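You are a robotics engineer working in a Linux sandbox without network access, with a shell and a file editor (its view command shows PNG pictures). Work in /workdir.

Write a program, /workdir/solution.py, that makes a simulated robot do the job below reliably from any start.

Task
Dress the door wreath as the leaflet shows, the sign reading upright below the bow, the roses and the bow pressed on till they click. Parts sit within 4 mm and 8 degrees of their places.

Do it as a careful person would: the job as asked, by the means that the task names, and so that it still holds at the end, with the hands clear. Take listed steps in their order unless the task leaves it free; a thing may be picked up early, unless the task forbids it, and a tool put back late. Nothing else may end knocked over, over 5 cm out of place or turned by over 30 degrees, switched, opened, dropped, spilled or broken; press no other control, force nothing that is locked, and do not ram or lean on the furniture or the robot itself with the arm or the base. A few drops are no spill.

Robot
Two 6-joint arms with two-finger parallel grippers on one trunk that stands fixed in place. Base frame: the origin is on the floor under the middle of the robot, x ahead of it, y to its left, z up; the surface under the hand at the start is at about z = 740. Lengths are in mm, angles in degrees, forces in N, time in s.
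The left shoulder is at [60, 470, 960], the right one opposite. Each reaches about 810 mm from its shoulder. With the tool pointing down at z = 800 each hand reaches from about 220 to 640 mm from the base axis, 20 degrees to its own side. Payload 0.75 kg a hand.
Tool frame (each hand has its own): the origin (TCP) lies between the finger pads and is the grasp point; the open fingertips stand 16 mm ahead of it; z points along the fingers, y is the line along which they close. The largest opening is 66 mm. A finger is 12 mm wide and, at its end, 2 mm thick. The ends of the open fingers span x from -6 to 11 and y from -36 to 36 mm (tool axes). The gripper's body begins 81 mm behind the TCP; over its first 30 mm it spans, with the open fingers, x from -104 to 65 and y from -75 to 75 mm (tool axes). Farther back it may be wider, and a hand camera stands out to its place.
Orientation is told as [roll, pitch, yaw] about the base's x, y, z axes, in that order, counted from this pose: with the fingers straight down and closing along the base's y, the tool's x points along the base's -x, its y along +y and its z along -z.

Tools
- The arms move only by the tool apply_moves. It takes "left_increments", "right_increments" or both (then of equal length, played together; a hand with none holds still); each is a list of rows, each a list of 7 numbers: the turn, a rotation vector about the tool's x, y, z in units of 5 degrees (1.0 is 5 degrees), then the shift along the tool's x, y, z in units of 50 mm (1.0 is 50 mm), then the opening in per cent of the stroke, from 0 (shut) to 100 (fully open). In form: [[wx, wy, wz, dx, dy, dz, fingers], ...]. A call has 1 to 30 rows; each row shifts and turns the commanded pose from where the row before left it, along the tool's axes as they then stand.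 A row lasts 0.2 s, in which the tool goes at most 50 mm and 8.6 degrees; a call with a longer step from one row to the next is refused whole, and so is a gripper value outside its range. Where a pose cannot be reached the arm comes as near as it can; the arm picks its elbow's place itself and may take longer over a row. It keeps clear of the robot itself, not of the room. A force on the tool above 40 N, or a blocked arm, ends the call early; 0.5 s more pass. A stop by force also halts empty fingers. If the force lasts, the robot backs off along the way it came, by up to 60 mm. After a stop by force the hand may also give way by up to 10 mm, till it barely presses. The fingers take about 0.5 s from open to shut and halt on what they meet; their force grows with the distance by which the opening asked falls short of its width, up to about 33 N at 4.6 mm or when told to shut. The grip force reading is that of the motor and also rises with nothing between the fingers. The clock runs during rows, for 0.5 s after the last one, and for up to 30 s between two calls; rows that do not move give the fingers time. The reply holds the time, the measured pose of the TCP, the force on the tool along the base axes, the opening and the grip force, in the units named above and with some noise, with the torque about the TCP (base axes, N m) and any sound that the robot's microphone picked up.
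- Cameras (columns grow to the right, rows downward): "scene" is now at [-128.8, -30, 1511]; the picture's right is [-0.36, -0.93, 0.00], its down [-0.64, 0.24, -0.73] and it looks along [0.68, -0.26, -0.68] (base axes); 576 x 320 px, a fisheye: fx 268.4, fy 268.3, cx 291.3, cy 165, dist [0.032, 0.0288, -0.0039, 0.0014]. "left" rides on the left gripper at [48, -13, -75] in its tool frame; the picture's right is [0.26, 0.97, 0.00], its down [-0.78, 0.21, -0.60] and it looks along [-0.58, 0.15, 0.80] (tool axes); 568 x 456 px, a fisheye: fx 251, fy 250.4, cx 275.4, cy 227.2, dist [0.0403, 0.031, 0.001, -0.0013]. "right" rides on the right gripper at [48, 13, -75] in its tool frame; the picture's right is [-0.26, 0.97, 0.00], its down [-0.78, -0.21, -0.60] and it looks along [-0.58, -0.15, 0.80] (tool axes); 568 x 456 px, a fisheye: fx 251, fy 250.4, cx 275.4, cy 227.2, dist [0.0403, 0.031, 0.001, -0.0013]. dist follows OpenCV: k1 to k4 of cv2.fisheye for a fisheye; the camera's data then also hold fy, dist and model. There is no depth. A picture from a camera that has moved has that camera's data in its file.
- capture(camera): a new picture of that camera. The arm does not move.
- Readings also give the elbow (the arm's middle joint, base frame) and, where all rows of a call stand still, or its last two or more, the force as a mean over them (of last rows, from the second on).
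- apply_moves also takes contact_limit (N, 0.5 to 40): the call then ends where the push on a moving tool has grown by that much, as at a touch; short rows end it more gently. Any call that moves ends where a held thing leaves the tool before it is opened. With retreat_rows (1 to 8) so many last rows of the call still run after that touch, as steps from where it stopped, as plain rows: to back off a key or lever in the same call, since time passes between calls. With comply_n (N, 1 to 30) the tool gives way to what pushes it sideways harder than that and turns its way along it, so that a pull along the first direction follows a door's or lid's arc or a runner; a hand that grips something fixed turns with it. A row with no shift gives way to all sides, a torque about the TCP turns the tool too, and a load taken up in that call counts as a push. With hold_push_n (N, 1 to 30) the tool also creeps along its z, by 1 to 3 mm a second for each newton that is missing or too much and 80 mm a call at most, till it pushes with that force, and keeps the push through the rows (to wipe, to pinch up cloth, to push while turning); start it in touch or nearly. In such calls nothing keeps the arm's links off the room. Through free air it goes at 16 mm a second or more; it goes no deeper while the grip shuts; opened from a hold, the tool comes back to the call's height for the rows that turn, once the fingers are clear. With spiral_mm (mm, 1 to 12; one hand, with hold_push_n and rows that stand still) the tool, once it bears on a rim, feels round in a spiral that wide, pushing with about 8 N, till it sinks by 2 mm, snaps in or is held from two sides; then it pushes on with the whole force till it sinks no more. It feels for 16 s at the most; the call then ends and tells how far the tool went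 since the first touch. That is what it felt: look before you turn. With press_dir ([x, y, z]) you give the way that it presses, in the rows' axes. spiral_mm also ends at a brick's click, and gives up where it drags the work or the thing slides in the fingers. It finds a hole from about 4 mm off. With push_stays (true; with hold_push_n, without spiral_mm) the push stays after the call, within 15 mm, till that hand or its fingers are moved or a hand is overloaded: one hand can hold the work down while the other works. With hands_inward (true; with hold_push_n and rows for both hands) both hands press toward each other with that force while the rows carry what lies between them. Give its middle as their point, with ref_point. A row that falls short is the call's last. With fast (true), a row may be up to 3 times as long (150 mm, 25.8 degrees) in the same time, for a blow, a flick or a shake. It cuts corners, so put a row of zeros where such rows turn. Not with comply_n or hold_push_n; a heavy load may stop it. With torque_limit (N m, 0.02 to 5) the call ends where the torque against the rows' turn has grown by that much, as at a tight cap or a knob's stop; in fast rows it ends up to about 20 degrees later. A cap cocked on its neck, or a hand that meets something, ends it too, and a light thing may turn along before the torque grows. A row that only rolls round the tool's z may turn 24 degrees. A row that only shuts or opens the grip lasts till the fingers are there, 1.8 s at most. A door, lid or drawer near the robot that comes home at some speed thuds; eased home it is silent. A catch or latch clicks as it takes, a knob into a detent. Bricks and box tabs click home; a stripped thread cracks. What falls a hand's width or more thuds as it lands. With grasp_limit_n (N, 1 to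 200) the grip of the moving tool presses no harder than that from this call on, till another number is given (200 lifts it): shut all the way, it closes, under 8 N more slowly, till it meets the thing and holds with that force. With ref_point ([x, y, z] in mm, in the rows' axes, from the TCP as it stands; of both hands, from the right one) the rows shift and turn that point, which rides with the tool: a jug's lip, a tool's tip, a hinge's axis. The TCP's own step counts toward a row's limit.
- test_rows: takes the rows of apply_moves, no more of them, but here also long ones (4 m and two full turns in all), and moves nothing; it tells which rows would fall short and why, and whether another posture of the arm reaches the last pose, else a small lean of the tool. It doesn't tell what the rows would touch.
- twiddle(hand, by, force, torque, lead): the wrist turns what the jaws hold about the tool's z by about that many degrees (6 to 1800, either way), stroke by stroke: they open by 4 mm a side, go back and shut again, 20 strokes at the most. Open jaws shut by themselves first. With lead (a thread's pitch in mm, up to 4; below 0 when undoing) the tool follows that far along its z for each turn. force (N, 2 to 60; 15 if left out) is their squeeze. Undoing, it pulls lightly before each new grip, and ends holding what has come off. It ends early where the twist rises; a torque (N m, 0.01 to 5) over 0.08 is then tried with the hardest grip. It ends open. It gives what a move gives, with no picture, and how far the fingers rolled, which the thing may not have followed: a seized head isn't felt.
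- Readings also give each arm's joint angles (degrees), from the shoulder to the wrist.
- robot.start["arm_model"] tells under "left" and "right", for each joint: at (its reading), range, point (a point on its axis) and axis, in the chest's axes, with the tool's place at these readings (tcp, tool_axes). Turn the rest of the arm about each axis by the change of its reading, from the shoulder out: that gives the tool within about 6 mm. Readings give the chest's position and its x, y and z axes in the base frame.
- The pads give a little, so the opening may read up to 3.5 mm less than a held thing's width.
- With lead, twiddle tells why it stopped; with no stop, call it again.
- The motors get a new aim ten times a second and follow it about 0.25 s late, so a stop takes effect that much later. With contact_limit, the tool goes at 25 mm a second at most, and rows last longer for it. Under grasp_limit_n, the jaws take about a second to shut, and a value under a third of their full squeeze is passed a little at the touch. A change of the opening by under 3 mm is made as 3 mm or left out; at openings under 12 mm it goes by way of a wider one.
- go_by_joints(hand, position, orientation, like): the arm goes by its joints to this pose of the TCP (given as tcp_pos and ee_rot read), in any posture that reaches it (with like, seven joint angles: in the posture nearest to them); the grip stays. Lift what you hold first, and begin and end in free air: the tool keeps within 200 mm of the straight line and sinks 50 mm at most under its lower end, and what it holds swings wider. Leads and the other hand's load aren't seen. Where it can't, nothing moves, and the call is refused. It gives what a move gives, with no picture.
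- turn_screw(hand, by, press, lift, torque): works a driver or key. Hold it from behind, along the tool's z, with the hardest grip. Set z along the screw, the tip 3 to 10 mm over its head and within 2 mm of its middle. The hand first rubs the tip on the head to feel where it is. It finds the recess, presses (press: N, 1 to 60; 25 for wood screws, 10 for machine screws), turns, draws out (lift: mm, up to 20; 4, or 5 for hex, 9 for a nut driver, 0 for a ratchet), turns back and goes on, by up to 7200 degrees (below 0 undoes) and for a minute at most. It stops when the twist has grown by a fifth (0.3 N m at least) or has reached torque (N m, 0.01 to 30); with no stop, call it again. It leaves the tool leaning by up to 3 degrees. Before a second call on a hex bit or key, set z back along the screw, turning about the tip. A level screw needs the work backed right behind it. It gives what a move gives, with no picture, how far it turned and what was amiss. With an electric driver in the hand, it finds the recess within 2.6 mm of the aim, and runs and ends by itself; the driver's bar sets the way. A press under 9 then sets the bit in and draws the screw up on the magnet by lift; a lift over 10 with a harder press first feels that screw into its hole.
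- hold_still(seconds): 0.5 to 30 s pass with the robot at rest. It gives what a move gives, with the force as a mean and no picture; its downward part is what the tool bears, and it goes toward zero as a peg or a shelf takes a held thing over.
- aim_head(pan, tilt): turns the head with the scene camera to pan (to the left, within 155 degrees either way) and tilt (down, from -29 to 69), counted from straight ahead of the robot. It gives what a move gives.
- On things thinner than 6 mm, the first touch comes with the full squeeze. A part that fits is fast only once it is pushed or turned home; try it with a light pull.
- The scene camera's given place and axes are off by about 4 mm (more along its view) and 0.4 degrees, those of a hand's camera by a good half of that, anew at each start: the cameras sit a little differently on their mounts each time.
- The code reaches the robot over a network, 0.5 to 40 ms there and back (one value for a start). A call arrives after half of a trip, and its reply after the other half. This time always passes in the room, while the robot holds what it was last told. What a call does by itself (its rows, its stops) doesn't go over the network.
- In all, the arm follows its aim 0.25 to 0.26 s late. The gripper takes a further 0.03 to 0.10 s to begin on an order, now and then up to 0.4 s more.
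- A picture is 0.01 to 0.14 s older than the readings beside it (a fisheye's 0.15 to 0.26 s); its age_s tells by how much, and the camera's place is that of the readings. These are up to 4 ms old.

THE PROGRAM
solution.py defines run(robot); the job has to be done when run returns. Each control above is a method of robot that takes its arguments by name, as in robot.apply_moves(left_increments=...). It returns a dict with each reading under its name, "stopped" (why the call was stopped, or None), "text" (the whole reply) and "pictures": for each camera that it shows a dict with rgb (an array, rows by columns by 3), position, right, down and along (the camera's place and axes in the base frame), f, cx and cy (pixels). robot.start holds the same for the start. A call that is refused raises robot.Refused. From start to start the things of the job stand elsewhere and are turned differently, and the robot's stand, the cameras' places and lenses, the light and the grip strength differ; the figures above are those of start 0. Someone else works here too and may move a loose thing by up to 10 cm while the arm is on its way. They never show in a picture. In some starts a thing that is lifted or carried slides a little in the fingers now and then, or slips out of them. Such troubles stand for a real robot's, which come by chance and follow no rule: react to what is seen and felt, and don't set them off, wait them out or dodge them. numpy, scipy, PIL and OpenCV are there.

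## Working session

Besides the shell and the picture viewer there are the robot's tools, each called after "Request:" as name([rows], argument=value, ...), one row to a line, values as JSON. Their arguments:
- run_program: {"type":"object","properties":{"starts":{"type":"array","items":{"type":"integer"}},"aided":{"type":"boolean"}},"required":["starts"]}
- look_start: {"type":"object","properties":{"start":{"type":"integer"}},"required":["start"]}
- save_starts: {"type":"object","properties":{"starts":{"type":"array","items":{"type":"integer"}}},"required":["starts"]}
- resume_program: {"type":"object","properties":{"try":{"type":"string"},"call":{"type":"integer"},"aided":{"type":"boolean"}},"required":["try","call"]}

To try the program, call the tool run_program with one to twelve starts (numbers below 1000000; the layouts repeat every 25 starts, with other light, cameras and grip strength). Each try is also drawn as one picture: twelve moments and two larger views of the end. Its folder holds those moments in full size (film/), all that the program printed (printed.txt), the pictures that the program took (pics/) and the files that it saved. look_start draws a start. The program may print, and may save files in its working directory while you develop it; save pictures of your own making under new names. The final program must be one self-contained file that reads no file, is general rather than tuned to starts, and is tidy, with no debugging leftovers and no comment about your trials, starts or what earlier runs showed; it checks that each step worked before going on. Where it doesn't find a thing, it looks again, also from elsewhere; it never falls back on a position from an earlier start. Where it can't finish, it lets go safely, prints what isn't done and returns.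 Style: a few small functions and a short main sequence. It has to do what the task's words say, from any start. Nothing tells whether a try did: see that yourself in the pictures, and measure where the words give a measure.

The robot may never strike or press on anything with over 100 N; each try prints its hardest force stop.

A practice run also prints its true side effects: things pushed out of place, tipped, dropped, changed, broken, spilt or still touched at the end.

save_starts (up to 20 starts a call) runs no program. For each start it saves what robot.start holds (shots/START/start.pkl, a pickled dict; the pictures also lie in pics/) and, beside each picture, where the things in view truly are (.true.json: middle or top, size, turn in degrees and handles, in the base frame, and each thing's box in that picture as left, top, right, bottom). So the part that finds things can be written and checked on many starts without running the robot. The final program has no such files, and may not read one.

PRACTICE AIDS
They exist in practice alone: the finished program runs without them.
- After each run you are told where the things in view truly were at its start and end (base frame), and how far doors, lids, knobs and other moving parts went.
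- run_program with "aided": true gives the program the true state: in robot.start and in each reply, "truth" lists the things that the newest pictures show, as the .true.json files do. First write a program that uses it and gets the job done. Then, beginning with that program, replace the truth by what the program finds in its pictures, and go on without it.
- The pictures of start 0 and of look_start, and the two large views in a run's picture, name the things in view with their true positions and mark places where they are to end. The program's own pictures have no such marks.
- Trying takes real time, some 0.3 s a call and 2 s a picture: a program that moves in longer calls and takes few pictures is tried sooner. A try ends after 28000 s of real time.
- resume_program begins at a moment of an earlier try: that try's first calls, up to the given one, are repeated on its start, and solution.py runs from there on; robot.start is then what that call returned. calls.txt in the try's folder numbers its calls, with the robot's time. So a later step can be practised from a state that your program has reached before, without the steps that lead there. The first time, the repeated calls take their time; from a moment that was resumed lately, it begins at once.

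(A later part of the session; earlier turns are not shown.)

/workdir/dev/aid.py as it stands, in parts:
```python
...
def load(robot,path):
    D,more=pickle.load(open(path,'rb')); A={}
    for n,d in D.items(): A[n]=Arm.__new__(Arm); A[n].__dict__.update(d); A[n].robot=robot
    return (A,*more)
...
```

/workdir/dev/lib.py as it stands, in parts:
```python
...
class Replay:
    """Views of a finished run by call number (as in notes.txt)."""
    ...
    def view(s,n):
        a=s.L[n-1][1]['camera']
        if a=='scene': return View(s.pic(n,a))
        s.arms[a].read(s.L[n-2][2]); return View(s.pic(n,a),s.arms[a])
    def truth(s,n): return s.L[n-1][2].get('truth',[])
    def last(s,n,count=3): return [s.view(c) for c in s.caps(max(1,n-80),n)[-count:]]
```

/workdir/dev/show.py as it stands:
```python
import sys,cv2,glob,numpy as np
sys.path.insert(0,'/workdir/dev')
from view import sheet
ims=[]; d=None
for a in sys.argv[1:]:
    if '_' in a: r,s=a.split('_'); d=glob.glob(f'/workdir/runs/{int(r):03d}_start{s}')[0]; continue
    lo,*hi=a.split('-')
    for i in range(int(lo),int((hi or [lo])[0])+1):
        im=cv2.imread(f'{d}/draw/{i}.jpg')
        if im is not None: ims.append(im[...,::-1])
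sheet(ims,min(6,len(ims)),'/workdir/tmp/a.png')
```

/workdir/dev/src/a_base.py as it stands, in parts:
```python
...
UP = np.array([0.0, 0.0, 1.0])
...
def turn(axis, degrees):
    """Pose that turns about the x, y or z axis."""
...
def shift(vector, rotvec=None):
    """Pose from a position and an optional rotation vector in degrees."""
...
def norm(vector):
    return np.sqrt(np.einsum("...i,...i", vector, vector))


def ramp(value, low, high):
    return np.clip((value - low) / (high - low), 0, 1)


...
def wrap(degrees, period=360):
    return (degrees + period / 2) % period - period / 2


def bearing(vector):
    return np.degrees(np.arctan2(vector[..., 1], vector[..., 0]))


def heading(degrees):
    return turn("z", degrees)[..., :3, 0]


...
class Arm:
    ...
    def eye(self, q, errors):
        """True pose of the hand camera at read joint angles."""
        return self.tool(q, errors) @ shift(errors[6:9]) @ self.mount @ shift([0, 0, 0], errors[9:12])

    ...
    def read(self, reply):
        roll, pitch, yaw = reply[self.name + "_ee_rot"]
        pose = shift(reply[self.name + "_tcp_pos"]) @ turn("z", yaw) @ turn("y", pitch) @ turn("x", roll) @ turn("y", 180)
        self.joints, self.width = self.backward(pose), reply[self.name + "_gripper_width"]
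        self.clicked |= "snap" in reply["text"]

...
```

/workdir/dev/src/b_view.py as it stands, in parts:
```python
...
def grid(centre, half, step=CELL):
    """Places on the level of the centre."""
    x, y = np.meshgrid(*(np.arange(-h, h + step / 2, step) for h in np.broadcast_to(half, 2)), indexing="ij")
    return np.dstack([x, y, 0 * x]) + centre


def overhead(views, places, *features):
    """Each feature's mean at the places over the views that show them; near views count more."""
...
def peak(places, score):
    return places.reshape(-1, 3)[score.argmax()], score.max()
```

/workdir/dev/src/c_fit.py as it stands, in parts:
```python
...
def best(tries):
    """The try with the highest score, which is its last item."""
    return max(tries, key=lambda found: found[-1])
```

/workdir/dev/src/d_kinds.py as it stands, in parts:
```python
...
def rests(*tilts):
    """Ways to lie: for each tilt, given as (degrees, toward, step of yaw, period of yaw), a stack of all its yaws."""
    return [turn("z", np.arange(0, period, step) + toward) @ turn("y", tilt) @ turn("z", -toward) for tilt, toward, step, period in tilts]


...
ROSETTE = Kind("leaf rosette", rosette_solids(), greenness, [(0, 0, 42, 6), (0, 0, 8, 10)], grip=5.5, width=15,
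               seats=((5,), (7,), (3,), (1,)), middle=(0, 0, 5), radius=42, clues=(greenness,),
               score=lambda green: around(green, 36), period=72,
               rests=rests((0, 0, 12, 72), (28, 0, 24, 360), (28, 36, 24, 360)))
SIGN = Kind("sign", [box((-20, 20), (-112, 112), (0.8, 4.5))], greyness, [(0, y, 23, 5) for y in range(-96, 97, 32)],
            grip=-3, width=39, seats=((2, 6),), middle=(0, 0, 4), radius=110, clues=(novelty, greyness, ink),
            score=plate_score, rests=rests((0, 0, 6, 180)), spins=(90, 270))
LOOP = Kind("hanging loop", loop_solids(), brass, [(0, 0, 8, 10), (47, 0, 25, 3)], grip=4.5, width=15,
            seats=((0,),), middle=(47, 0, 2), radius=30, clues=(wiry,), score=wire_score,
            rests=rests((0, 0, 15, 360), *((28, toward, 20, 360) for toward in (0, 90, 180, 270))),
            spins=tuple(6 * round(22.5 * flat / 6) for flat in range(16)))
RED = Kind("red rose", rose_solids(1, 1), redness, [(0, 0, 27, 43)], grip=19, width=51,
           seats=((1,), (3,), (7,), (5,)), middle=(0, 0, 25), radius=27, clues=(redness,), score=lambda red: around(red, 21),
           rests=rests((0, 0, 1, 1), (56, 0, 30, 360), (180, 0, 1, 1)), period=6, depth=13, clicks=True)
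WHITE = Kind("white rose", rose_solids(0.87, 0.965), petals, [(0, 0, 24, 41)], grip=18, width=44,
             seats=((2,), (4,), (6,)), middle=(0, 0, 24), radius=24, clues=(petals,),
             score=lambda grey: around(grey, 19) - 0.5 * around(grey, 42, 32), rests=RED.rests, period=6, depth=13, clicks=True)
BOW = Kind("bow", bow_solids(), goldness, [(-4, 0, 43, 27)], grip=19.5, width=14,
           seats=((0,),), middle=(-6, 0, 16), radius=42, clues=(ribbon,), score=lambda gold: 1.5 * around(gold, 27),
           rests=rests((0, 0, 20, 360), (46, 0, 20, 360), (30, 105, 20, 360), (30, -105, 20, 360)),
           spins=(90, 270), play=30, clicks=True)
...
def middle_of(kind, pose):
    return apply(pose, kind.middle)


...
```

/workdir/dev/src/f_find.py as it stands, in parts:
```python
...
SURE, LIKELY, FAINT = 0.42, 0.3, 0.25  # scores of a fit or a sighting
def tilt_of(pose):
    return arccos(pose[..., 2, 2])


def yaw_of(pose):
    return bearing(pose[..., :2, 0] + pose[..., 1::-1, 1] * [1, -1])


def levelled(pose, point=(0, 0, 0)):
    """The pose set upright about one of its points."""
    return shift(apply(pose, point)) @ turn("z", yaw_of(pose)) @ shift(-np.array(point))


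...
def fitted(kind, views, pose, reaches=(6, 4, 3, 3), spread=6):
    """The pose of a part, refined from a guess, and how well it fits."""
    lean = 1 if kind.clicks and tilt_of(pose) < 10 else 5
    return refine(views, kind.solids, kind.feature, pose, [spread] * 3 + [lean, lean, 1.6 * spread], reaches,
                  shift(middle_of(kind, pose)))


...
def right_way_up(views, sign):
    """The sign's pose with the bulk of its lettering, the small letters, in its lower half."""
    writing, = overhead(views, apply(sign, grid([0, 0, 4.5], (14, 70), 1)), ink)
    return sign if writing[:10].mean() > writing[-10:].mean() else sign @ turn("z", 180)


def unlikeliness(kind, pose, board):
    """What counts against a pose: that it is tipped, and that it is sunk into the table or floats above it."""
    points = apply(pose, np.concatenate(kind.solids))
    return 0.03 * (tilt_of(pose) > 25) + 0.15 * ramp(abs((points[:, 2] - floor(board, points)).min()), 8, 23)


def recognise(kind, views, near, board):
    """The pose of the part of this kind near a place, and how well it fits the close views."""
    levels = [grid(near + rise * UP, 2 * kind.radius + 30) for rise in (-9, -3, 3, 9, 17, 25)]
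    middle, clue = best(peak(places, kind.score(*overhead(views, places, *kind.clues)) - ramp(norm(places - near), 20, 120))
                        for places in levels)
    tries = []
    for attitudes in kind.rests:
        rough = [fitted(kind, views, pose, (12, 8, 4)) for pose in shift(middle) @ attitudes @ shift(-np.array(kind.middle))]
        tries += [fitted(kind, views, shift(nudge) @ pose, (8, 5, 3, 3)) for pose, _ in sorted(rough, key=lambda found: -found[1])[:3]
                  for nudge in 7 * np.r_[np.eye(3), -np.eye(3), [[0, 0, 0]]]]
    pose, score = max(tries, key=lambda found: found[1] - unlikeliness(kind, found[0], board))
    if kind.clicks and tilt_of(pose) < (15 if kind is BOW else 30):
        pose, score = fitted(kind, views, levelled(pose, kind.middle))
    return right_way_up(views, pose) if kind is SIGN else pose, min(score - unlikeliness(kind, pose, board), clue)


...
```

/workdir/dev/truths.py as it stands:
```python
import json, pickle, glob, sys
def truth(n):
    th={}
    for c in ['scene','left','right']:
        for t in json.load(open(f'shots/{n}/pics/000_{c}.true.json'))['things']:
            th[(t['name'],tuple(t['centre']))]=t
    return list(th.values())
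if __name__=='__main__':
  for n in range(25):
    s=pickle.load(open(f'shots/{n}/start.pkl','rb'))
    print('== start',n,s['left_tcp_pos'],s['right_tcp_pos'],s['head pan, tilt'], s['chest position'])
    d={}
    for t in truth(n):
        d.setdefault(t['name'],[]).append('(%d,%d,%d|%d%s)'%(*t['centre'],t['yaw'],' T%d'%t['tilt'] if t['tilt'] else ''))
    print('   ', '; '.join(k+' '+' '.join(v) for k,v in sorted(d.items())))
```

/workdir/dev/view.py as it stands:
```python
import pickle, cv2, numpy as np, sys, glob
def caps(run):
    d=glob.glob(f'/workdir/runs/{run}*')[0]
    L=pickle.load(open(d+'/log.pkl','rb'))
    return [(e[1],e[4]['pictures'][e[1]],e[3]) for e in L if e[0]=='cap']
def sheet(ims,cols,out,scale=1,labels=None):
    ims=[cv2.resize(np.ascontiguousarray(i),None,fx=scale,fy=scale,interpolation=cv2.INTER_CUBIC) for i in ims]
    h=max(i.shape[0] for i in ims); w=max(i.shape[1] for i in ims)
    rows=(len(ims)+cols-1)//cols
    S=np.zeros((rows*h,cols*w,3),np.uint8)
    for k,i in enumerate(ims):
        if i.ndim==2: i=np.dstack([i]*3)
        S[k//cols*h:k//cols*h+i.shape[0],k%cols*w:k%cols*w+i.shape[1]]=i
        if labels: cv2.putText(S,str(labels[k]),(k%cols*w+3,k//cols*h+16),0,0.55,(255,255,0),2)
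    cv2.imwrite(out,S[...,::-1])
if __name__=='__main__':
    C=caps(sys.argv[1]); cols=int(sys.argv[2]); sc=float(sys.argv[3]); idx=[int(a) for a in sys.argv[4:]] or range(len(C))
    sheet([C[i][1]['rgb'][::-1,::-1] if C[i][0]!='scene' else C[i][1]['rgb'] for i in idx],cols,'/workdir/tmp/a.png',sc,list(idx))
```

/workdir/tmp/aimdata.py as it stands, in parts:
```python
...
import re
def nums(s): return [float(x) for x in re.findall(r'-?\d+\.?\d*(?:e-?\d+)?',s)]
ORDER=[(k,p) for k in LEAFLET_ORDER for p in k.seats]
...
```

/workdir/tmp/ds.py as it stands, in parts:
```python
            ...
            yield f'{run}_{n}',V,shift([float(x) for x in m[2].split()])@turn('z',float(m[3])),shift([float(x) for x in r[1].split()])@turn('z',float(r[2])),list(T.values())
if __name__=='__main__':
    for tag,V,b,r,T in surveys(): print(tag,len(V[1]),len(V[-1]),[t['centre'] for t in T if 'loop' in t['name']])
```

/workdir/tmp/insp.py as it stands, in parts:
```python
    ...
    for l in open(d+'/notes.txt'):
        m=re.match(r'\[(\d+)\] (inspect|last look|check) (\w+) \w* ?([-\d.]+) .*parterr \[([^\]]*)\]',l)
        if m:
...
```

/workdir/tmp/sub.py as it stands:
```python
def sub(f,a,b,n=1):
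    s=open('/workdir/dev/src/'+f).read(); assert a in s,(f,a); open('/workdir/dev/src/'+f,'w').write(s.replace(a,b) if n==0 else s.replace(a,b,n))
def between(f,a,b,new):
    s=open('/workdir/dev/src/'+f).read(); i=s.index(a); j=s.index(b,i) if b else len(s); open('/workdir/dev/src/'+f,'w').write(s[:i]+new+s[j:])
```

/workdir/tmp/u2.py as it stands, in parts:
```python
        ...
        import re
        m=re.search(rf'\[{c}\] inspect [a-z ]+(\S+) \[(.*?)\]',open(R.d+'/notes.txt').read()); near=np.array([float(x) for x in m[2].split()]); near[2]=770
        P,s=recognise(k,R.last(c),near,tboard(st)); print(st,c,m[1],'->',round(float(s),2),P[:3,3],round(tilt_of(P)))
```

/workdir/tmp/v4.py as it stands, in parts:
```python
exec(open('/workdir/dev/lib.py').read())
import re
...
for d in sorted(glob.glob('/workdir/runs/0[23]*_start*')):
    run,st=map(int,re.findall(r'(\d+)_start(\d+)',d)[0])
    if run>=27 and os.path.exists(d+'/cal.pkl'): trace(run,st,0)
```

```bash
cd /workdir; cat > tmp/v5.py <<'E'
import glob,re,pickle,os,sys,numpy as np
rows=[]
for d in sorted(sum([glob.glob(f'/workdir/runs/{int(r):03d}_start*') for r in sys.argv[1:]],[])):
    if not os.path.exists(d+'/log.pkl'): continue
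    L=pickle.load(open(d+'/log.pkl','rb')); N=open(d+'/notes.txt').read().split('\n')
    for i,l in enumerate(N):
        if '] seek ' in l:
            n=int(l[1:l.index(']')]); kind=[m for m in N[:i] if 'in_hand' in m][-1].split()[2]; hov=[m for m in N[:i] if ' hover ' in m][-1]
            sink=float([m for m in N[:i] if ' sink ' in m][-1].split()[-1]); z=float(l.strip(']').split()[-1]); nxt=[m for m in N[i:i+9] if ' press ' in m and int(m[1:m.index(']')])<n+6]
            ok='True' in l or any('True' in m for m in nxt); tr=re.search(r'TRUE \[([^\]]*)\]',hov); tr=[float(x) for x in tr.group(1).split()] if tr else [0,0,0]
            hz=float(re.search(r'hover \[([^\]]*)\]',hov).group(1).split()[-1])
            rows.append((kind,L[n-1][2]['time_s']-L[n-2][2]['time_s'],sink,z,ok,'True' in l,np.hypot(*tr[:2]),hz-tr[2],(L[n-1][2]['stopped'] or '')[28:60]))
for k in('red','white','bow'):
    R=[r for r in rows if r[0]==k]; print(k,len(R),'fail',[(round(r[3],1),round(r[1]),round(r[6],1)) for r in R if not r[4]],'click in seek',sum(r[5] for r in R))
    for name,S in(('long',[r for r in R if r[1]>14 and r[4]]),('short',[r for r in R if r[1]<=14 and r[4]])):
        if S: print('  ',name,len(S),'z',np.percentile([r[3] for r in S],[0,10,50,90,100]).round(1),'sink',np.percentile([r[2] for r in S],[0,50,100]).round(1),'off',np.percentile([r[6] for r in S],[0,50,100]).round(1),'zerr',np.percentile([r[7] for r in S],[0,10,50,90,100]).round(1))
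import collections; print(collections.Counter(r[8] for r in rows))
E
python3 tmp/v5.py 27 28 29 35
```

```text
red 99 fail [(8.2, 17, np.float64(0.0)), (6.0, 18, np.float64(0.0)), (9.8, 7, np.float64(2.2)), (-3.5, 10, np.float64(3.3)), (-2.5, 19, np.float64(5.0)), (-4.5, 5, np.float64(7.4)), (-1.7, 3, np.float64(2.8))] click in seek 0
   long 69 z [-4.7 -1.   0.8  2.1  3.3] sink [-2.6  0.7  5.2] off [0.2 1.6 3.7] zerr [-4.1 -1.1  0.6  1.8  2.7]
   short 23 z [0.4 0.5 1.9 4.2 5.1] sink [-0.7  2.   4.4] off [0.4 2.  3.8] zerr [-0.4 -0.1  1.5  3.8  4.4]
white 184 fail [(5.7, 18, np.float64(7.8)), (6.7, 18, np.float64(5.9)), (6.2, 18, np.float64(0.0)), (6.2, 18, np.float64(6.4)), (5.5, 18, np.float64(11.0)), (6.8, 17, np.float64(5.8)), (5.5, 18, np.float64(10.0)), (0.9, 18, np.float64(11.0)), (5.4, 17, np.float64(6.4)), (-3.2, 18, np.float64(16.9)), (-3.9, 18, np.float64(26.7)), (-3.5, 18, np.float64(37.0)), (6.7, 18, np.float64(3.8)), (1.6, 18, np.float64(3.4)), (2.6, 18, np.float64(3.7)), (5.4, 17, np.float64(9.8)), (3.6, 18, np.float64(9.7)), (5.3, 17, np.float64(0.0)), (6.2, 17, np.float64(5.3)), (1.9, 17, np.float64(8.5)), (3.8, 18, np.float64(5.7)), (3.5, 17, np.float64(3.7)), (2.8, 17, np.float64(7.7)), (2.6, 18, np.float64(1.4)), (-24.5, 13, np.float64(1.6)), (-27.4, 20, np.float64(3.5)), (-38.0, 21, np.float64(8.2)), (-14.9, 12, np.float64(5.8)), (-8.5, 13, np.float64(4.7)), (-0.8, 13, np.float64(7.9)), (-2.6, 13, np.float64(7.2)), (-10.3, 12, np.float64(8.6)), (-16.5, 11, np.float64(2.5)), (-8.3, 13, np.float64(3.6)), (-8.3, 13, np.float64(4.8)), (-0.4, 12, np.float64(6.2)), (-9.3, 13, np.float64(3.6)), (-10.0, 13, np.float64(1.2)), (-6.4, 12, np.float64(4.1)), (-19.6, 12, np.float64(20.5)), (-20.1, 13, np.float64(19.1)), (-18.9, 12, np.float64(19.2)), (-22.5, 13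, np.float64(15.6)), (-23.9, 12, np.float64(14.8)), (-20.1, 12, np.float64(16.3)), (-20.5, 13, np.float64(20.6)), (-20.2, 12, np.float64(18.4)), (-16.9, 12, np.float64(20.8)), (-5.7, 18, np.float64(22.2)), (-7.1, 18, np.float64(26.8)), (-10.4, 19, np.float64(27.7)), (-14.4, 19, np.float64(28.3)), (-8.9, 4, np.float64(30.2)), (-8.6, 19, np.float64(25.6)), (-7.7, 19, np.float64(25.1)), (-6.8, 18, np.float64(27.0)), (-10.0, 19, np.float64(26.1)), (-11.6, 5, np.float64(29.7)), (-9.2, 4, np.float64(31.1)), (-9.4, 19, np.float64(27.3)), (2.7, 10, np.float64(5.7)), (-7.3, 18, np.float64(27.3)), (-8.2, 4, np.float64(30.2)), (-9.6, 5, np.float64(30.2)), (-9.5, 4, np.float64(30.5)), (-9.0, 4, np.float64(28.8)), (1.0, 4, np.float64(3.3)), (0.6, 4, np.float64(5.0)), (-1.9, 4, np.float64(2.0)), (-0.2, 4, np.float64(3.2)), (-0.4, 18, np.float64(2.0)), (-0.8, 19, np.float64(3.0)), (-1.4, 18, np.float64(0.5)), (-0.7, 4, np.float64(2.9)), (-1.5, 18, np.float64(1.0)), (-0.6, 18, np.float64(1.4)), (0.8, 18, np.float64(0.2)), (1.9, 18, np.float64(0.7)), (2.1, 18, np.float64(1.7)), (3.7, 3, np.float64(4.0)), (3.4, 18, np.float64(0.7)), (4.0, 18, np.float64(2.2)), (3.3, 18, np.float64(1.9)), (3.0, 18, np.float64(1.5)), (3.1, 4, np.float64(2.1)), (3.4, 3, np.float64(3.5)), (3.6, 18, np.float64(1.9)), (3.4, 18, np.float64(2.7)), (3.8, 18, np.float64(1.3)), (3.8, 18, np.float64(1.6)), (3.7, 2, np.float64(2.5)), (5.0, 3, np.float64(3.5)), (4.4, 18, np.float64(0.9)), (3.9, 18, np.float64(1.3)), (2.7, 11, np.float64(2.2)), (3.2, 5, np.float64(2.6)), (4.0, 12, np.float64(3.7)), (3.2, 6, np.float64(1.2)), (3.7, 4, np.float64(3.3)), (0.5, 18, np.float64(1.7)), (-11.5, 19, np.float64(2.3)), (-12.5, 19, np.float64(2.1)), (-12.6, 19, np.float64(4.6)), (-13.5, 18, np.float64(1.5)), (-13.1, 19, np.float64(0.2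)), (-13.4, 19, np.float64(1.6)), (-12.8, 19, np.float64(1.8)), (-13.4, 19, np.float64(4.5)), (-12.4, 18, np.float64(1.8)), (-13.2, 18, np.float64(4.6)), (-13.9, 19, np.float64(4.6)), (-25.7, 17, np.float64(6.1)), (-11.8, 18, np.float64(2.1)), (-12.0, 19, np.float64(3.4)), (-10.0, 19, np.float64(2.6)), (-10.4, 19, np.float64(2.7)), (-9.1, 19, np.float64(3.7)), (-12.8, 19, np.float64(2.1)), (-10.6, 18, np.float64(4.6)), (-11.7, 19, np.float64(1.5))] click in seek 0
   long 44 z [-0.7  0.5  1.6  2.8  4.1] sink [-2.2  0.6  3.3] off [0.2 1.3 3.6] zerr [-1.1 -0.3  0.7  2.5  4.3]
   short 20 z [0.7 0.9 2.4 3.5 3.9] sink [-1.4  1.1  5.9] off [0.9 2.1 5.5] zerr [0.2 0.6 1.5 3.2 3.5]
bow 46 fail [(-22.6, 4, np.float64(20.5)), (-24.0, 19, np.float64(23.7)), (-16.9, 18, np.float64(30.4)), (-11.2, 13, np.float64(12.4)), (-14.3, 19, np.float64(22.8)), (-8.2, 18, np.float64(28.6)), (-1.0, 18, np.float64(11.2)), (-9.8, 12, np.float64(11.5)), (-14.7, 12, np.float64(13.4)), (-13.9, 20, np.float64(31.5)), (-17.6, 20, np.float64(0.0)), (-11.1, 5, np.float64(22.6)), (-6.4, 20, np.float64(30.2)), (-10.7, 20, np.float64(27.7)), (-7.9, 20, np.float64(26.2)), (-3.0, 4, np.float64(30.6)), (-3.0, 18, np.float64(28.0)), (-2.5, 18, np.float64(27.2)), (-0.0, 10, np.float64(3.4)), (0.9, 18, np.float64(0.0)), (-6.7, 10, np.float64(0.0)), (-0.9, 18, np.float64(0.0)), (-1.8, 18, np.float64(0.0)), (-2.7, 18, np.float64(0.0)), (7.4, 18, np.float64(1.0))] click in seek 0
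   long 15 z [0.3 1.2 2.2 4.8 6.1] sink [-2.3  1.   3.8] off [0.1 2.1 3.7] zerr [-0.2  0.4  1.9  4.9  7.5]
   short 6 z [1.4 1.6 2.8 4.  4.2] sink [1.2 3.6 5.6] off [2.1 2.4 2.7] zerr [0.3 0.5 1.9 4.7 4.8]
Counter({'': 243, '): it sank and bears again, or i': 79, ': it sank and bears again, or is': 7})
```

```bash
cd /workdir; python3 dev/show.py 35_1 77-79 84 66 94 95 49-51; cp tmp/a.png tmp/b.png; python3 dev/show.py 35_22 52-54 57-59 66-68 101-103 127-129; python3 - <<'E'
import pickle
L=pickle.load(open('/workdir/runs/035_start1/log.pkl','rb'))
print([t for t in L[690][2]['truth'] if 'bow' in t['name']])
E
```

```text
[{'name': 'gold bow', 'centre': [636.0, -328.0, 773.0], 'size': [83.0, 66.0, 28.0], 'yaw': 59.0, 'tilt': 48, 'foot_top_z': [739.0, 806.0]}]
```

View /workdir/tmp/b.png

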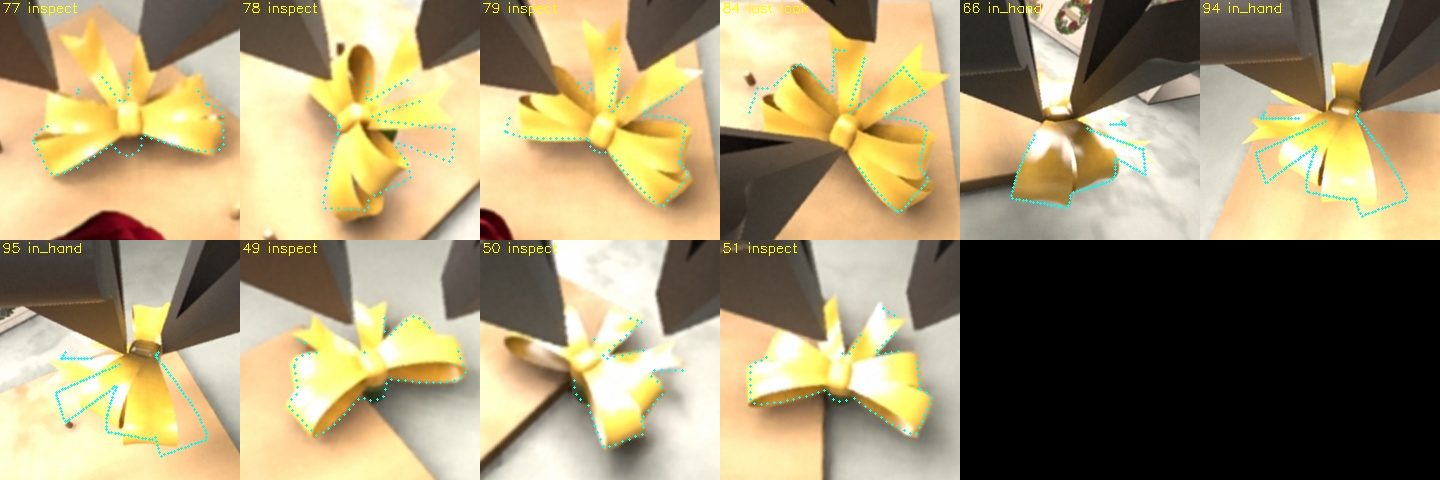

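View /workdir/tmp/a.png

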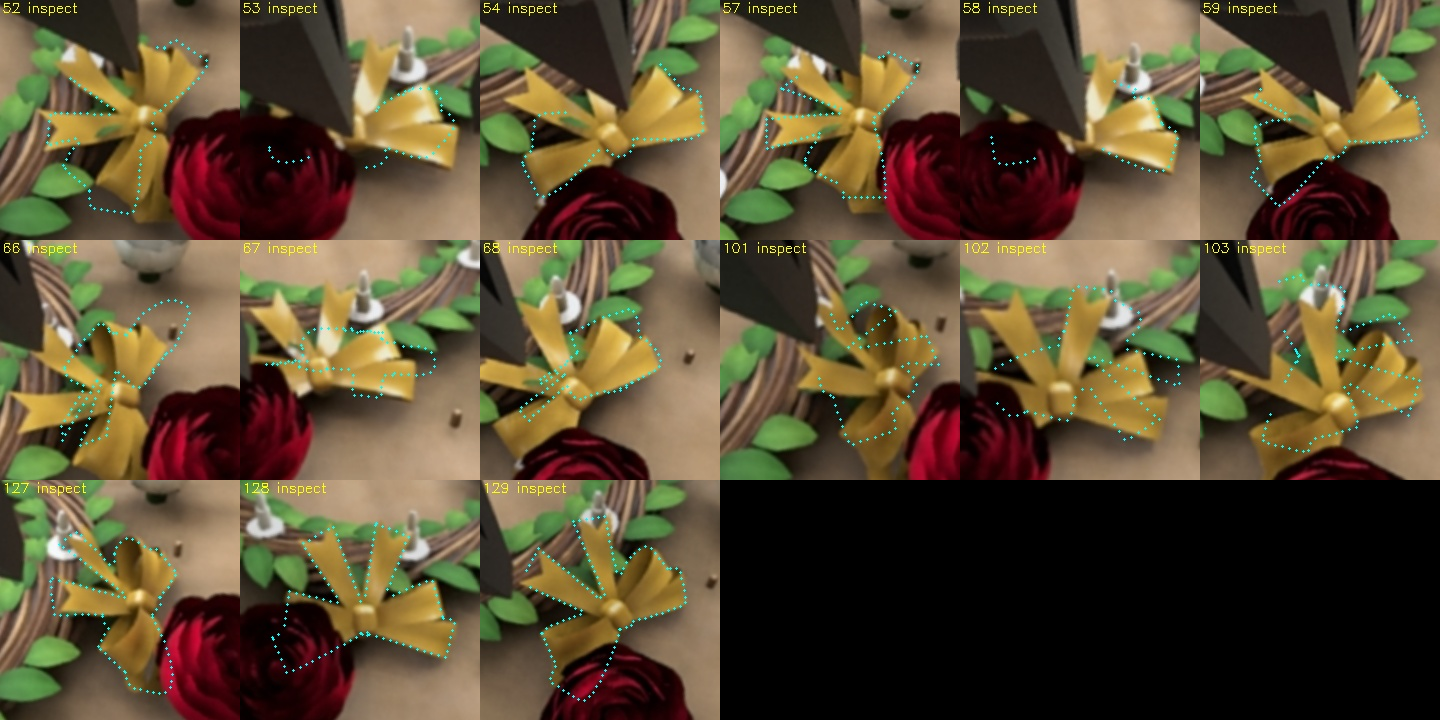

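```bash
cd /workdir; cat > tmp/v6.py <<'E'
exec(open('/workdir/dev/lib.py').read())
import re
def cases():
    for run,st in((35,1),(35,22),(35,24),(27,16)):
        R=Replay(run,st); N=open(R.d+'/notes.txt').read().split('\n')
        board=[l for l in N if '] board' in l][0]; v=[float(x) for x in re.findall(r'-?\d+\.?\d*',board)[1:]]; B=shift(v[:3])@turn('z',v[3])
        for l in N:
            if 'inspect bow' in l and ' T 0 ' not in l and 'parterr' in l:
                n=int(l[1:l.index(']')]); t=[t for t in R.truth(n) if t['name']=='gold bow']
                e=[float(x) for x in re.search(r'parterr \[([^\]]*)\]',l).group(1).split()]; p=[float(x) for x in re.search(r'bow \S+ \[([^\]]*)\]',l).group(1).split()]
                if t and np.hypot(*e[:2])<60: yield (run,st,n),R.last(n),t[0],np.array([p[0],p[1],765.]),B,l
if __name__=='__main__':
  for key,V,t,near,B,l in cases():
    t0=time.time(); pose,s=recognise(BOW,V,near,B)
    print(key,'true',t['tilt'],'| %.2f'%s,middle_of(BOW,pose).round(),'tilt',round(tilt_of(pose)),'yawerr',round(wrap(yaw_of(pose)-t['yaw']-90)),'%.0fs'%(time.time()-t0),'OK' if abs(tilt_of(pose)-t['tilt'])<10 and abs(wrap(yaw_of(pose)-t['yaw']-90))<12 else 'BAD')
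E
timeout 550 python3 -u tmp/v6.py
```

```text
(35, 1, 407) true 33 | 0.45 [ 686. -373.  761.] tilt 32 yawerr 3 5s OK
(35, 1, 691) true 48 | 0.31 [ 647. -311.  765.] tilt 1 yawerr 3 4s BAD
(35, 22, 455) true 48 | 0.34 [ 689. -305.  763.] tilt 56 yawerr 4 5s OK
(35, 22, 544) true 33 | 0.32 [ 397. -111.  765.] tilt 1 yawerr -13 5s BAD
(35, 22, 597) true 33 | 0.42 [ 391. -118.  769.] tilt 37 yawerr 4 6s OK
(35, 22, 663) true 34 | 0.24 [ 400. -117.  762.] tilt 1 yawerr -5 5s BAD
(35, 22, 716) true 34 | 0.29 [ 388. -118.  776.] tilt 1 yawerr -2 5s BAD
(35, 22, 801) true 34 | 0.45 [ 390. -118.  770.] tilt 32 yawerr 4 5s OK
(35, 22, 949) true 48 | 0.21 [ 415. -111.  763.] tilt 0 yawerr 96 4s BAD
(35, 22, 1133) true 48 | 0.42 [ 393. -123.  769.] tilt 47 yawerr 1 4s OK
(35, 22, 1200) true 48 | 0.25 [ 411. -105.  757.] tilt 0 yawerr 91 5s BAD
(35, 22, 1253) true 48 | 0.44 [ 392. -122.  770.] tilt 45 yawerr 0 4s OK
(35, 22, 1338) true 48 | 0.25 [ 404. -116.  760.] tilt 1 yawerr -27 5s BAD
(35, 22, 1480) true 48 | 0.24 [ 404. -117.  761.] tilt 1 yawerr -28 5s BAD
(35, 22, 1565) true 48 | 0.43 [ 392. -123.  770.] tilt 46 yawerr 0 4s OK
(35, 24, 275) true 48 | 0.46 [ 638. -386.  759.] tilt 45 yawerr -1 5s OK
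(35, 24, 321) true 48 | 0.45 [ 638. -387.  759.] tilt 45 yawerr -1 4s OK
(27, 16, 1601) true 37 | 0.36 [430.  83. 777.] tilt 38 yawerr -6 5s OK
```

```bash
cd /workdir; cat > tmp/v7.py <<'E'
exec(open('/workdir/tmp/v6.py').read().split("if __name__")[0])
kind=BOW
for key,V,t,near,B,l in cases():
    levels=[grid(near+rise*UP,2*kind.radius+30) for rise in (-9,-3,3,9,17,25)]
    middle,clue=best(peak(places,kind.score(*overhead(V,places,*kind.clues))-ramp(norm(places-near),20,120)) for places in levels)
    out=[]
    for nudge in np.r_[[[0,0,0]],12*np.eye(3),-12*np.eye(3)]:
        att=kind.rests[1]
        rough=[fitted(kind,V,pose,(12,8,4)) for pose in shift(middle+nudge)@att@shift(-np.array(kind.middle))]
        p,s=best(rough); p2,s2=fitted(kind,V,p,(8,5,3,3)); out.append('%.2f/%.2f%s'%(s,s2,'*' if abs(wrap(yaw_of(p2)-t['yaw']-90))<12 else ' '))
    print(key,middle,round(clue,2),*out)
E
timeout 550 python3 -u tmp/v7.py
```

```text
(35, 1, 407) [ 696.3 -369.   762. ] 0.84 0.27/0.29* 0.22/0.24  0.21/0.22  0.21/0.21  0.28/0.29* 0.23/0.29  0.28/0.29*
(35, 1, 691) [ 657.1 -298.9  756. ] 0.84 0.21/0.23  0.20/0.21  0.22/0.23  0.22/0.22  0.21/0.45* 0.45/0.45* 0.21/0.20 
(35, 22, 455) [ 673.4 -305.1  782. ] 0.44 0.31/0.36* 0.33/0.35* 0.26/0.29* 0.26/0.35* 0.24/0.25  0.28/0.34* 0.29/0.29*
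(35, 22, 544) [ 409.9 -110.   756. ] 0.81 0.24/0.26  0.25/0.25  0.24/0.24* 0.24/0.25  0.43/0.46* 0.23/0.24  0.30/0.35*
(35, 22, 597) [ 399.4 -107.4  756. ] 0.81 0.32/0.45* 0.24/0.24  0.24/0.30* 0.31/0.33* 0.25/0.26  0.36/0.45* 0.35/0.45*
(35, 22, 663) [ 411.1 -116.6  756. ] 0.79 0.24/0.25* 0.20/0.21  0.24/0.24  0.22/0.24* 0.46/0.46* 0.20/0.21  0.24/0.26*
(35, 22, 716) [ 408.8 -116.5  762. ] 0.79 0.25/0.26* 0.20/0.22* 0.23/0.25  0.23/0.25  0.47/0.47* 0.20/0.22  0.26/0.27*
(35, 22, 801) [ 405.8 -113.9  762. ] 0.79 0.25/0.47* 0.21/0.21  0.26/0.28  0.23/0.25* 0.47/0.47* 0.26/0.26  0.38/0.47*
(35, 22, 949) [ 412.3 -120.3  756. ] 0.86 0.23/0.22  0.20/0.21  0.22/0.22  0.25/0.27  0.46/0.46* 0.22/0.24  0.29/0.47*
(35, 22, 1133) [ 411.1 -119.4  756. ] 0.85 0.26/0.27  0.21/0.21  0.22/0.31* 0.24/0.24  0.45/0.46* 0.23/0.25  0.37/0.46*
(35, 22, 1200) [ 413.3 -118.5  756. ] 0.85 0.23/0.23  0.21/0.21  0.23/0.22  0.21/0.22  0.45/0.46* 0.21/0.21  0.23/0.24 
(35, 22, 1253) [ 408.5 -121.4  762. ] 0.86 0.27/0.27  0.22/0.23  0.22/0.23  0.24/0.24  0.46/0.47* 0.22/0.24  0.38/0.47*
(35, 22, 1338) [ 410.3 -118.6  756. ] 0.86 0.26/0.27  0.21/0.22  0.23/0.24  0.26/0.26  0.45/0.46* 0.23/0.24  0.26/0.46*
(35, 22, 1480) [ 413.  -118.9  756. ] 0.87 0.25/0.27  0.22/0.24  0.23/0.23  0.24/0.24  0.46/0.46* 0.21/0.22  0.22/0.23*
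(35, 22, 1565) [ 407.7 -120.7  762. ] 0.85 0.31/0.45* 0.24/0.25  0.23/0.35* 0.24/0.24  0.46/0.46* 0.22/0.24  0.43/0.45*
(35, 24, 275) [ 650.6 -381.7  756. ] 0.68 0.49/0.49* 0.21/0.25  0.22/0.31* 0.22/0.25  0.48/0.49* 0.30/0.49* 0.48/0.49*
(35, 24, 321) [ 650.8 -386.2  756. ] 0.7 0.48/0.48* 0.20/0.22  0.29/0.48* 0.23/0.27  0.48/0.48* 0.22/0.22  0.48/0.48*
(27, 16, 1601) [431.7  69.8 768. ] 0.72 0.21/0.21* 0.22/0.23  0.20/0.22  0.19/0.21  0.18/0.18  0.20/0.21  0.19/0.20 
```

```bash
cd /workdir; cat > tmp/ed.py <<'E'
exec(open('/workdir/tmp/sub.py').read())
between('f_find.py','def recognise','def spot','''def search(kind, views, middle):
    """Fits of a part in all the ways in which it may lie around a point."""
    for attitudes in kind.rests:
        rough = [fitted(kind, views, pose, (12, 8, 4)) for pose in shift(middle) @ attitudes @ shift(-np.array(kind.middle))]
        for (pose, _), nudge in product(sorted(rough, key=lambda found: -found[1])[:3], 7 * np.r_[np.eye(3), -np.eye(3), [[0, 0, 0]]]):
            yield fitted(kind, views, shift(nudge) @ pose, (8, 5, 3, 3))


def recognise(kind, views, near, board):
    """The pose of the part of this kind near a place, and how well it fits the close views."""
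    levels = [grid(near + rise * UP, 2 * kind.radius + 30) for rise in (-9, -3, 3, 9, 17, 25)]
    middle, clue = best(peak(places, kind.score(*overhead(views, places, *kind.clues)) - ramp(norm(places - near), 20, 120))
                        for places in levels)
    sight, tries = np.mean([view.pose[:3, 3] for view in views], 0) - middle, []
    for nearer in (0, 20):
        tries += search(kind, views, middle + nearer * sight / norm(sight))
        pose, score = max(tries, key=lambda found: found[1] - unlikeliness(kind, found[0], board))
        if score > SURE:
            break
    if kind.clicks and tilt_of(pose) < (15 if kind is BOW else 30):
        pose, score = fitted(kind, views, levelled(pose, kind.middle))
    return right_way_up(views, pose) if kind is SIGN else pose, min(score - unlikeliness(kind, pose, board), clue)


''')
E
python3 tmp/ed.py; timeout 550 python3 -u tmp/v6.py
```

```text
(35, 1, 407) true 33 | 0.45 [ 686. -373.  761.] tilt 32 yawerr 3 4s OK
(35, 1, 691) true 48 | 0.42 [ 646. -311.  771.] tilt 46 yawerr 1 9s OK
(35, 22, 455) true 48 | 0.34 [ 689. -305.  763.] tilt 56 yawerr 4 9s OK
(35, 22, 544) true 33 | 0.32 [ 397. -111.  765.] tilt 1 yawerr -13 9s BAD
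(35, 22, 597) true 33 | 0.42 [ 391. -118.  769.] tilt 37 yawerr 4 5s OK
(35, 22, 663) true 34 | 0.28 [ 388. -121.  778.] tilt 2 yawerr 3 9s BAD
(35, 22, 716) true 34 | 0.29 [ 388. -118.  776.] tilt 1 yawerr -2 9s BAD
(35, 22, 801) true 34 | 0.45 [ 390. -118.  770.] tilt 32 yawerr 4 5s OK
(35, 22, 949) true 48 | 0.44 [ 392. -124.  770.] tilt 44 yawerr 1 9s OK
(35, 22, 1133) true 48 | 0.42 [ 393. -123.  769.] tilt 47 yawerr 1 4s OK
(35, 22, 1200) true 48 | 0.42 [ 392. -123.  771.] tilt 43 yawerr 1 9s OK
(35, 22, 1253) true 48 | 0.44 [ 392. -122.  770.] tilt 45 yawerr 0 5s OK
(35, 22, 1338) true 48 | 0.43 [ 392. -123.  770.] tilt 43 yawerr 0 9s OK
(35, 22, 1480) true 48 | 0.42 [ 392. -123.  770.] tilt 45 yawerr 0 9s OK
(35, 22, 1565) true 48 | 0.43 [ 392. -123.  770.] tilt 46 yawerr 0 5s OK
(35, 24, 275) true 48 | 0.46 [ 638. -386.  759.] tilt 45 yawerr -1 5s OK
(35, 24, 321) true 48 | 0.45 [ 638. -387.  759.] tilt 45 yawerr -1 5s OK
(27, 16, 1601) true 37 | 0.36 [430.  83. 777.] tilt 38 yawerr -6 9s OK
```

```bash
cd /workdir; sed -i 's/for nearer in (0, 20):/for nearer in (0, 20, 10):/' dev/src/f_find.py; sed -i 's/(46, 0, 20, 360), (30, 105/(42, 0, 15, 360), (30, 105/' dev/src/d_kinds.py; timeout 550 python3 -u tmp/v6.py; cat tmp/f3.py
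```

```text
(35, 1, 407) true 33 | 0.45 [ 686. -373.  761.] tilt 32 yawerr 3 5s OK
(35, 1, 691) true 48 | 0.42 [ 646. -312.  771.] tilt 48 yawerr 1 9s OK
(35, 22, 455) true 48 | 0.34 [ 689. -305.  763.] tilt 56 yawerr 4 14s OK
(35, 22, 544) true 33 | 0.43 [ 391. -118.  769.] tilt 36 yawerr 4 5s OK
(35, 22, 597) true 33 | 0.42 [ 391. -118.  770.] tilt 35 yawerr 4 5s OK
(35, 22, 663) true 34 | 0.32 [ 390. -118.  773.] tilt 1 yawerr -1 15s BAD
(35, 22, 716) true 34 | 0.29 [ 388. -118.  776.] tilt 1 yawerr -2 14s BAD
(35, 22, 801) true 34 | 0.45 [ 390. -118.  770.] tilt 32 yawerr 4 4s OK
(35, 22, 949) true 48 | 0.43 [ 393. -124.  770.] tilt 44 yawerr 1 10s OK
(35, 22, 1133) true 48 | 0.43 [ 393. -123.  770.] tilt 45 yawerr 1 6s OK
(35, 22, 1200) true 48 | 0.35 [ 392. -124.  772.] tilt 40 yawerr 2 12s OK
(35, 22, 1253) true 48 | 0.44 [ 392. -122.  770.] tilt 45 yawerr 0 5s OK
(35, 22, 1338) true 48 | 0.43 [ 392. -123.  770.] tilt 44 yawerr 0 10s OK
(35, 22, 1480) true 48 | 0.42 [ 392. -123.  771.] tilt 43 yawerr 0 9s OK
(35, 22, 1565) true 48 | 0.43 [ 392. -122.  770.] tilt 46 yawerr 0 5s OK
(35, 24, 275) true 48 | 0.46 [ 638. -386.  759.] tilt 45 yawerr -1 4s OK
(35, 24, 321) true 48 | 0.46 [ 638. -387.  758.] tilt 45 yawerr -1 5s OK
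(27, 16, 1601) true 37 | 0.36 [430.  83. 777.] tilt 38 yawerr -6 14s OK
exec(open('/workdir/dev/lib.py').read())
if len(sys.argv)>2: exec(open(sys.argv[2]).read())
ims=[]; lab=[]; rng=np.random.default_rng(0)
for nm in sys.argv[1].split(','):
  r=[]
  for n,t,V in pickle.load(open(f'tmp/C_{nm}.pkl','rb')):
    k=KN[t['name']]; V=[mkview(*p) for p in V]
    P=tpose(t); near=apply(P,k.middle) if t['tilt']<5 else np.array(t['centre'],float); near=near+rng.normal(0,7,3); near[2]=BOARD+k.middle[2]-2
    t0=time.time(); Q,s=recognise(k,V,near,tboard(int(n.split("_")[1]))); dt=time.time()-t0
    e=Q[:3,3]-P[:3,3]; dy=wrap(yaw_of(Q)-yaw_of(P),{ROSETTE:72,RED:1e-3,WHITE:1e-3,SIGN:180}.get(k,360))
    bad=abs(tilt_of(Q)-t['tilt'])>(6 if t['tilt']>5 else 4) or t['tilt']<5 and (norm(e)>11 or abs(dy)>4)
    r.append((norm(e) if t['tilt']<5 else np.nan,s,dt))
    if bad or t['tilt']>5 or s<.36:
        print(n,k.name,'BAD' if bad else '',t['tilt'],round(tilt_of(Q)),e.round(1),round(dy),round(s,2))
        if bad or s<.36:
          for v in V[:3:2]: ims.append(crop(v,apply(Q,k.middle),125 if k is SIGN else 55,[apply(Q,s) for s in k.solids],220)); lab.append(f'{n} {s:.2f} T{t["tilt"]}')
  r=np.array(r); print(k.name,len(r),'err med/max',np.nanmedian(r[:,0]).round(1),np.nanmax(r[:,0]).round(1),'score min/10%/med',np.percentile(r[:,1],[0,10,50]).round(2),'time',r[:,2].mean().round(1))
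if ims: sheet(ims[:48],8,'tmp/a.png',1,lab)
```

```bash
cd /workdir; cat > tmp/v7.py <<'E'
exec(open('/workdir/tmp/v6.py').read().split("if __name__")[0])
kind=BOW
for key,V,t,near,B,l in cases():
  if key[2] in(663,):
    for att in (42,34):
      for m in([390,-118,769],[397,-115,769],[403,-116,764],[396,-115,771]):
        pose=shift(m)@turn('z',-90)@turn('y',att)@shift(-np.array(kind.middle)); p,s=fitted(kind,V,pose,(12,8,4)); print(att,m,round(s,2),middle_of(kind,p),round(tilt_of(p)),round(bearing(p[:3,2])-yaw_of(p)),round(yaw_of(p)),unlikeliness(kind,p,B))
    T=list(search(kind,V,np.array([397,-115,769.])))
    for p,s in sorted(T,key=lambda f:-f[1])[:8]: print(round(s,2),middle_of(kind,p),round(tilt_of(p)),round(bearing(p[:3,2])-yaw_of(p)),round(yaw_of(p)),unlikeliness(kind,p,B))
    levels=[grid(near+rise*UP,2*kind.radius+30) for rise in (-9,-3,3,9,17,25)]
    print([peak(places,kind.score(*overhead(V,places,*kind.clues))-ramp(norm(places-near),20,120)) for places in levels],np.mean([v.pose[:3,3] for v in V],0))
E
timeout 550 python3 -u tmp/v7.py
```

```text
42 [390, -118, 769] 0.46 [ 390.11 -117.83  770.03] 33 -15 -91 0.03
42 [397, -115, 769] 0.47 [ 390.1  -117.81  770.1 ] 33 -16 -91 0.03
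42 [403, -116, 764] 0.21 [ 401.71 -117.34  761.69] 42 4 -96 0.03
42 [396, -115, 771] 0.46 [ 390.11 -117.82  770.08] 33 -15 -91 0.03
34 [390, -118, 769] 0.46 [ 390.06 -117.86  770.19] 33 -15 -91 0.03
34 [397, -115, 769] 0.46 [ 390.07 -117.82  770.16] 32 -15 -91 0.03
34 [403, -116, 764] 0.28 [ 399.75 -116.12  757.05] 33 -24 -94 0.09167753934886036
34 [396, -115, 771] 0.46 [ 390.02 -117.83  770.26] 32 -15 -91 0.03
0.47 [ 390.02 -117.91  770.21] 32 -15 -91 0.03
0.47 [ 390.02 -117.9   770.2 ] 32 -15 -91 0.03
0.47 [ 389.99 -117.93  770.28] 32 -15 -91 0.03
0.47 [ 389.99 -117.94  770.3 ] 32 -15 -91 0.03
0.47 [ 390.04 -117.88  770.15] 32 -15 -91 0.03
0.46 [ 390.05 -117.9   770.23] 32 -16 -91 0.03
0.46 [ 390.06 -117.9   770.22] 32 -16 -91 0.03
0.46 [ 390.07 -117.87  770.16] 32 -16 -91 0.03
[(array([ 411.1, -116.6,  756. ]), np.float64(0.7909289848760581)), (array([ 411.1, -116.6,  762. ]), np.float64(0.7902532204950862)), (array([ 405.1, -116.6,  768. ]), np.float64(0.7792543941709085)), (array([ 399.1, -119.6,  774. ]), np.float64(0.7656627230707326)), (array([ 399.1, -125.6,  782. ]), np.float64(0.7124643493117584)), (array([ 396.1, -125.6,  790. ]), np.float64(0.5927682886565993))] [ 332.23 -187.57  920.8 ]
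```

```bash
cd /workdir; cat > tmp/ed.py <<'E'
exec(open('/workdir/tmp/sub.py').read())
sub('f_find.py','''    sight, tries = np.mean([view.pose[:3, 3] for view in views], 0) - middle, []
    for nearer in (0, 20, 10):
        tries += search(kind, views, middle + nearer * sight / norm(sight))
''','''    tries = []
    for nudge in (0, *(14 * heading(np.array([180, 270, 90, 0])) + 8 * UP)):
        tries += search(kind, views, middle + nudge)
''')
E
python3 tmp/ed.py; (timeout 550 python3 -u tmp/v6.py > tmp/o1.txt &) ; cat > tmp/v8.py <<'E'
exec(open('/workdir/dev/lib.py').read())
import re
K={'rosette':ROSETTE,'bow':BOW,'white':WHITE,'red':RED,'loop':LOOP,'sign':SIGN}
for d in sorted(glob.glob('/workdir/runs/029_start*'))+['/workdir/runs/035_start22']:
    run,st=map(int,re.findall(r'(\d+)_start(\d+)',d)[0]); N=open(d+'/notes.txt').read().split('\n'); R=None
    board=[l for l in N if '] board' in l][0]; v=[float(x) for x in re.findall(r'-?\d+\.?\d*',board)[1:]]; B=shift(v[:3])@turn('z',v[3]); cnt=0
    for l in N:
        if '] inspect ' in l:
            e=re.search(r'parterr \[([^\]]*)\]',l); e=[float(x) for x in e.group(1).split()] if e else [99,99]
            if np.hypot(*e[:2])>50 and cnt<4:
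                cnt+=1; R=R or Replay(run,st); n=int(l[1:l.index(']')]); k=K[l.split()[2]]; s0=float(re.search(r'(0\.\d+|-\d\.\d+) \[',l).group(1)); p=[float(x) for x in re.search(r'\d \[([^\]]*)\]',l).group(1).split()]
                t0=time.time(); pose,s=recognise(k,R.last(n),np.array([p[0],p[1],765.]),B); print(run,st,n,k.name,s0,'->',round(s,2),p,round(time.time()-t0))
E
timeout 560 python3 -u tmp/v8.py; cat tmp/o1.txt
```

```text
Traceback (most recent call last):
  File "/workdir/tmp/v8.py", line 11, in <module>
    cnt+=1; R=R or Replay(run,st); n=int(l[1:l.index(']')]); k=K[l.split()[2]]; s0=float(re.search(r'(0\.\d+|-\d\.\d+) \[',l).group(1)); p=[float(x) for x in re.search(r'\d \[([^\]]*)\]',l).group(1).split()]
                                                               ~^^^^^^^^^^^^^^
KeyError: 'leaf'
```

```bash
cd /workdir; sed -i "s/K={'rosette':ROSETTE,/K={'leaf':ROSETTE,'hanging':LOOP,'rosette':ROSETTE,/" tmp/v8.py; timeout 570 python3 -u tmp/v8.py; cat tmp/o1.txt
```

```text
29 16 483 leaf rosette 0.15 -> 0.3 [301.2, 123.9, 729.3] 12
29 17 773 leaf rosette 0.23 -> 0.25 [405.5, 123.2, 757.2] 14
29 19 594 hanging loop 0.27 -> 0.0 [270.6, -228.7, 691.5] 7
29 19 635 hanging loop 0.26 -> 0.04 [319.1, -277.4, 740.4] 4
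29 19 676 hanging loop 0.25 -> 0.04 [317.8, -277.9, 745.3] 11
29 19 724 hanging loop 0.25 -> 0.04 [318.6, -278.0, 742.4] 11
29 21 609 hanging loop 0.32 -> 0.01 [313.1, -311.8, 745.8] 18
29 22 1193 white rose 0.27 -> 0.27 [690.6, -283.0, 722.9] 4
29 22 1237 white rose 0.28 -> 0.27 [689.7, -282.9, 723.8] 5
29 22 1281 white rose 0.27 -> 0.25 [690.3, -283.0, 722.9] 5
29 22 1325 white rose 0.28 -> 0.26 [689.6, -283.1, 724.1] 5
35 22 341 bow 0.24 -> 0.25 [598.9, 257.1, 750.4] 23
35 22 356 bow 0.26 -> 0.27 [438.1, 403.1, 745.8] 22
35 22 409 bow 0.2 -> 0.26 [477.8, 240.8, 755.6] 21
35 22 424 bow 0.23 -> 0.27 [489.2, 277.1, 747.3] 21
(35, 1, 407) true 33 | 0.45 [ 686. -373.  761.] tilt 32 yawerr 3 4s OK
(35, 1, 691) true 48 | 0.42 [ 646. -311.  771.] tilt 46 yawerr 1 10s OK
(35, 22, 455) true 48 | 0.31 [ 689. -305.  763.] tilt 55 yawerr 4 25s OK
(35, 22, 544) true 33 | 0.43 [ 391. -118.  769.] tilt 36 yawerr 4 5s OK
(35, 22, 597) true 33 | 0.42 [ 391. -118.  770.] tilt 35 yawerr 4 5s OK
(35, 22, 663) true 34 | 0.44 [ 390. -118.  770.] tilt 32 yawerr 4 9s OK
(35, 22, 716) true 34 | 0.44 [ 390. -118.  771.] tilt 31 yawerr 4 10s OK
(35, 22, 801) true 34 | 0.45 [ 390. -118.  770.] tilt 32 yawerr 4 5s OK
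(35, 22, 949) true 48 | 0.44 [ 393. -123.  770.] tilt 45 yawerr 1 9s OK
(35, 22, 1133) true 48 | 0.43 [ 393. -123.  770.] tilt 45 yawerr 1 4s OK
(35, 22, 1200) true 48 | 0.43 [ 392. -122.  770.] tilt 45 yawerr 0 9s OK
(35, 22, 1253) true 48 | 0.44 [ 392. -122.  770.] tilt 45 yawerr 0 5s OK
(35, 22, 1338) true 48 | 0.43 [ 392. -123.  770.] tilt 44 yawerr 0 9s OK
(35, 22, 1480) true 48 | 0.43 [ 392. -122.  770.] tilt 45 yawerr 0 9s OK
(35, 22, 1565) true 48 | 0.43 [ 392. -122.  770.] tilt 46 yawerr 0 5s OK
(35, 24, 275) true 48 | 0.46 [ 638. -386.  759.] tilt 45 yawerr -1 5s OK
(35, 24, 321) true 48 | 0.46 [ 638. -387.  758.] tilt 45 yawerr -1 5s OK
(27, 16, 1601) true 37 | 0.36 [430.  83. 777.] tilt 38 yawerr -6 23s OK
```

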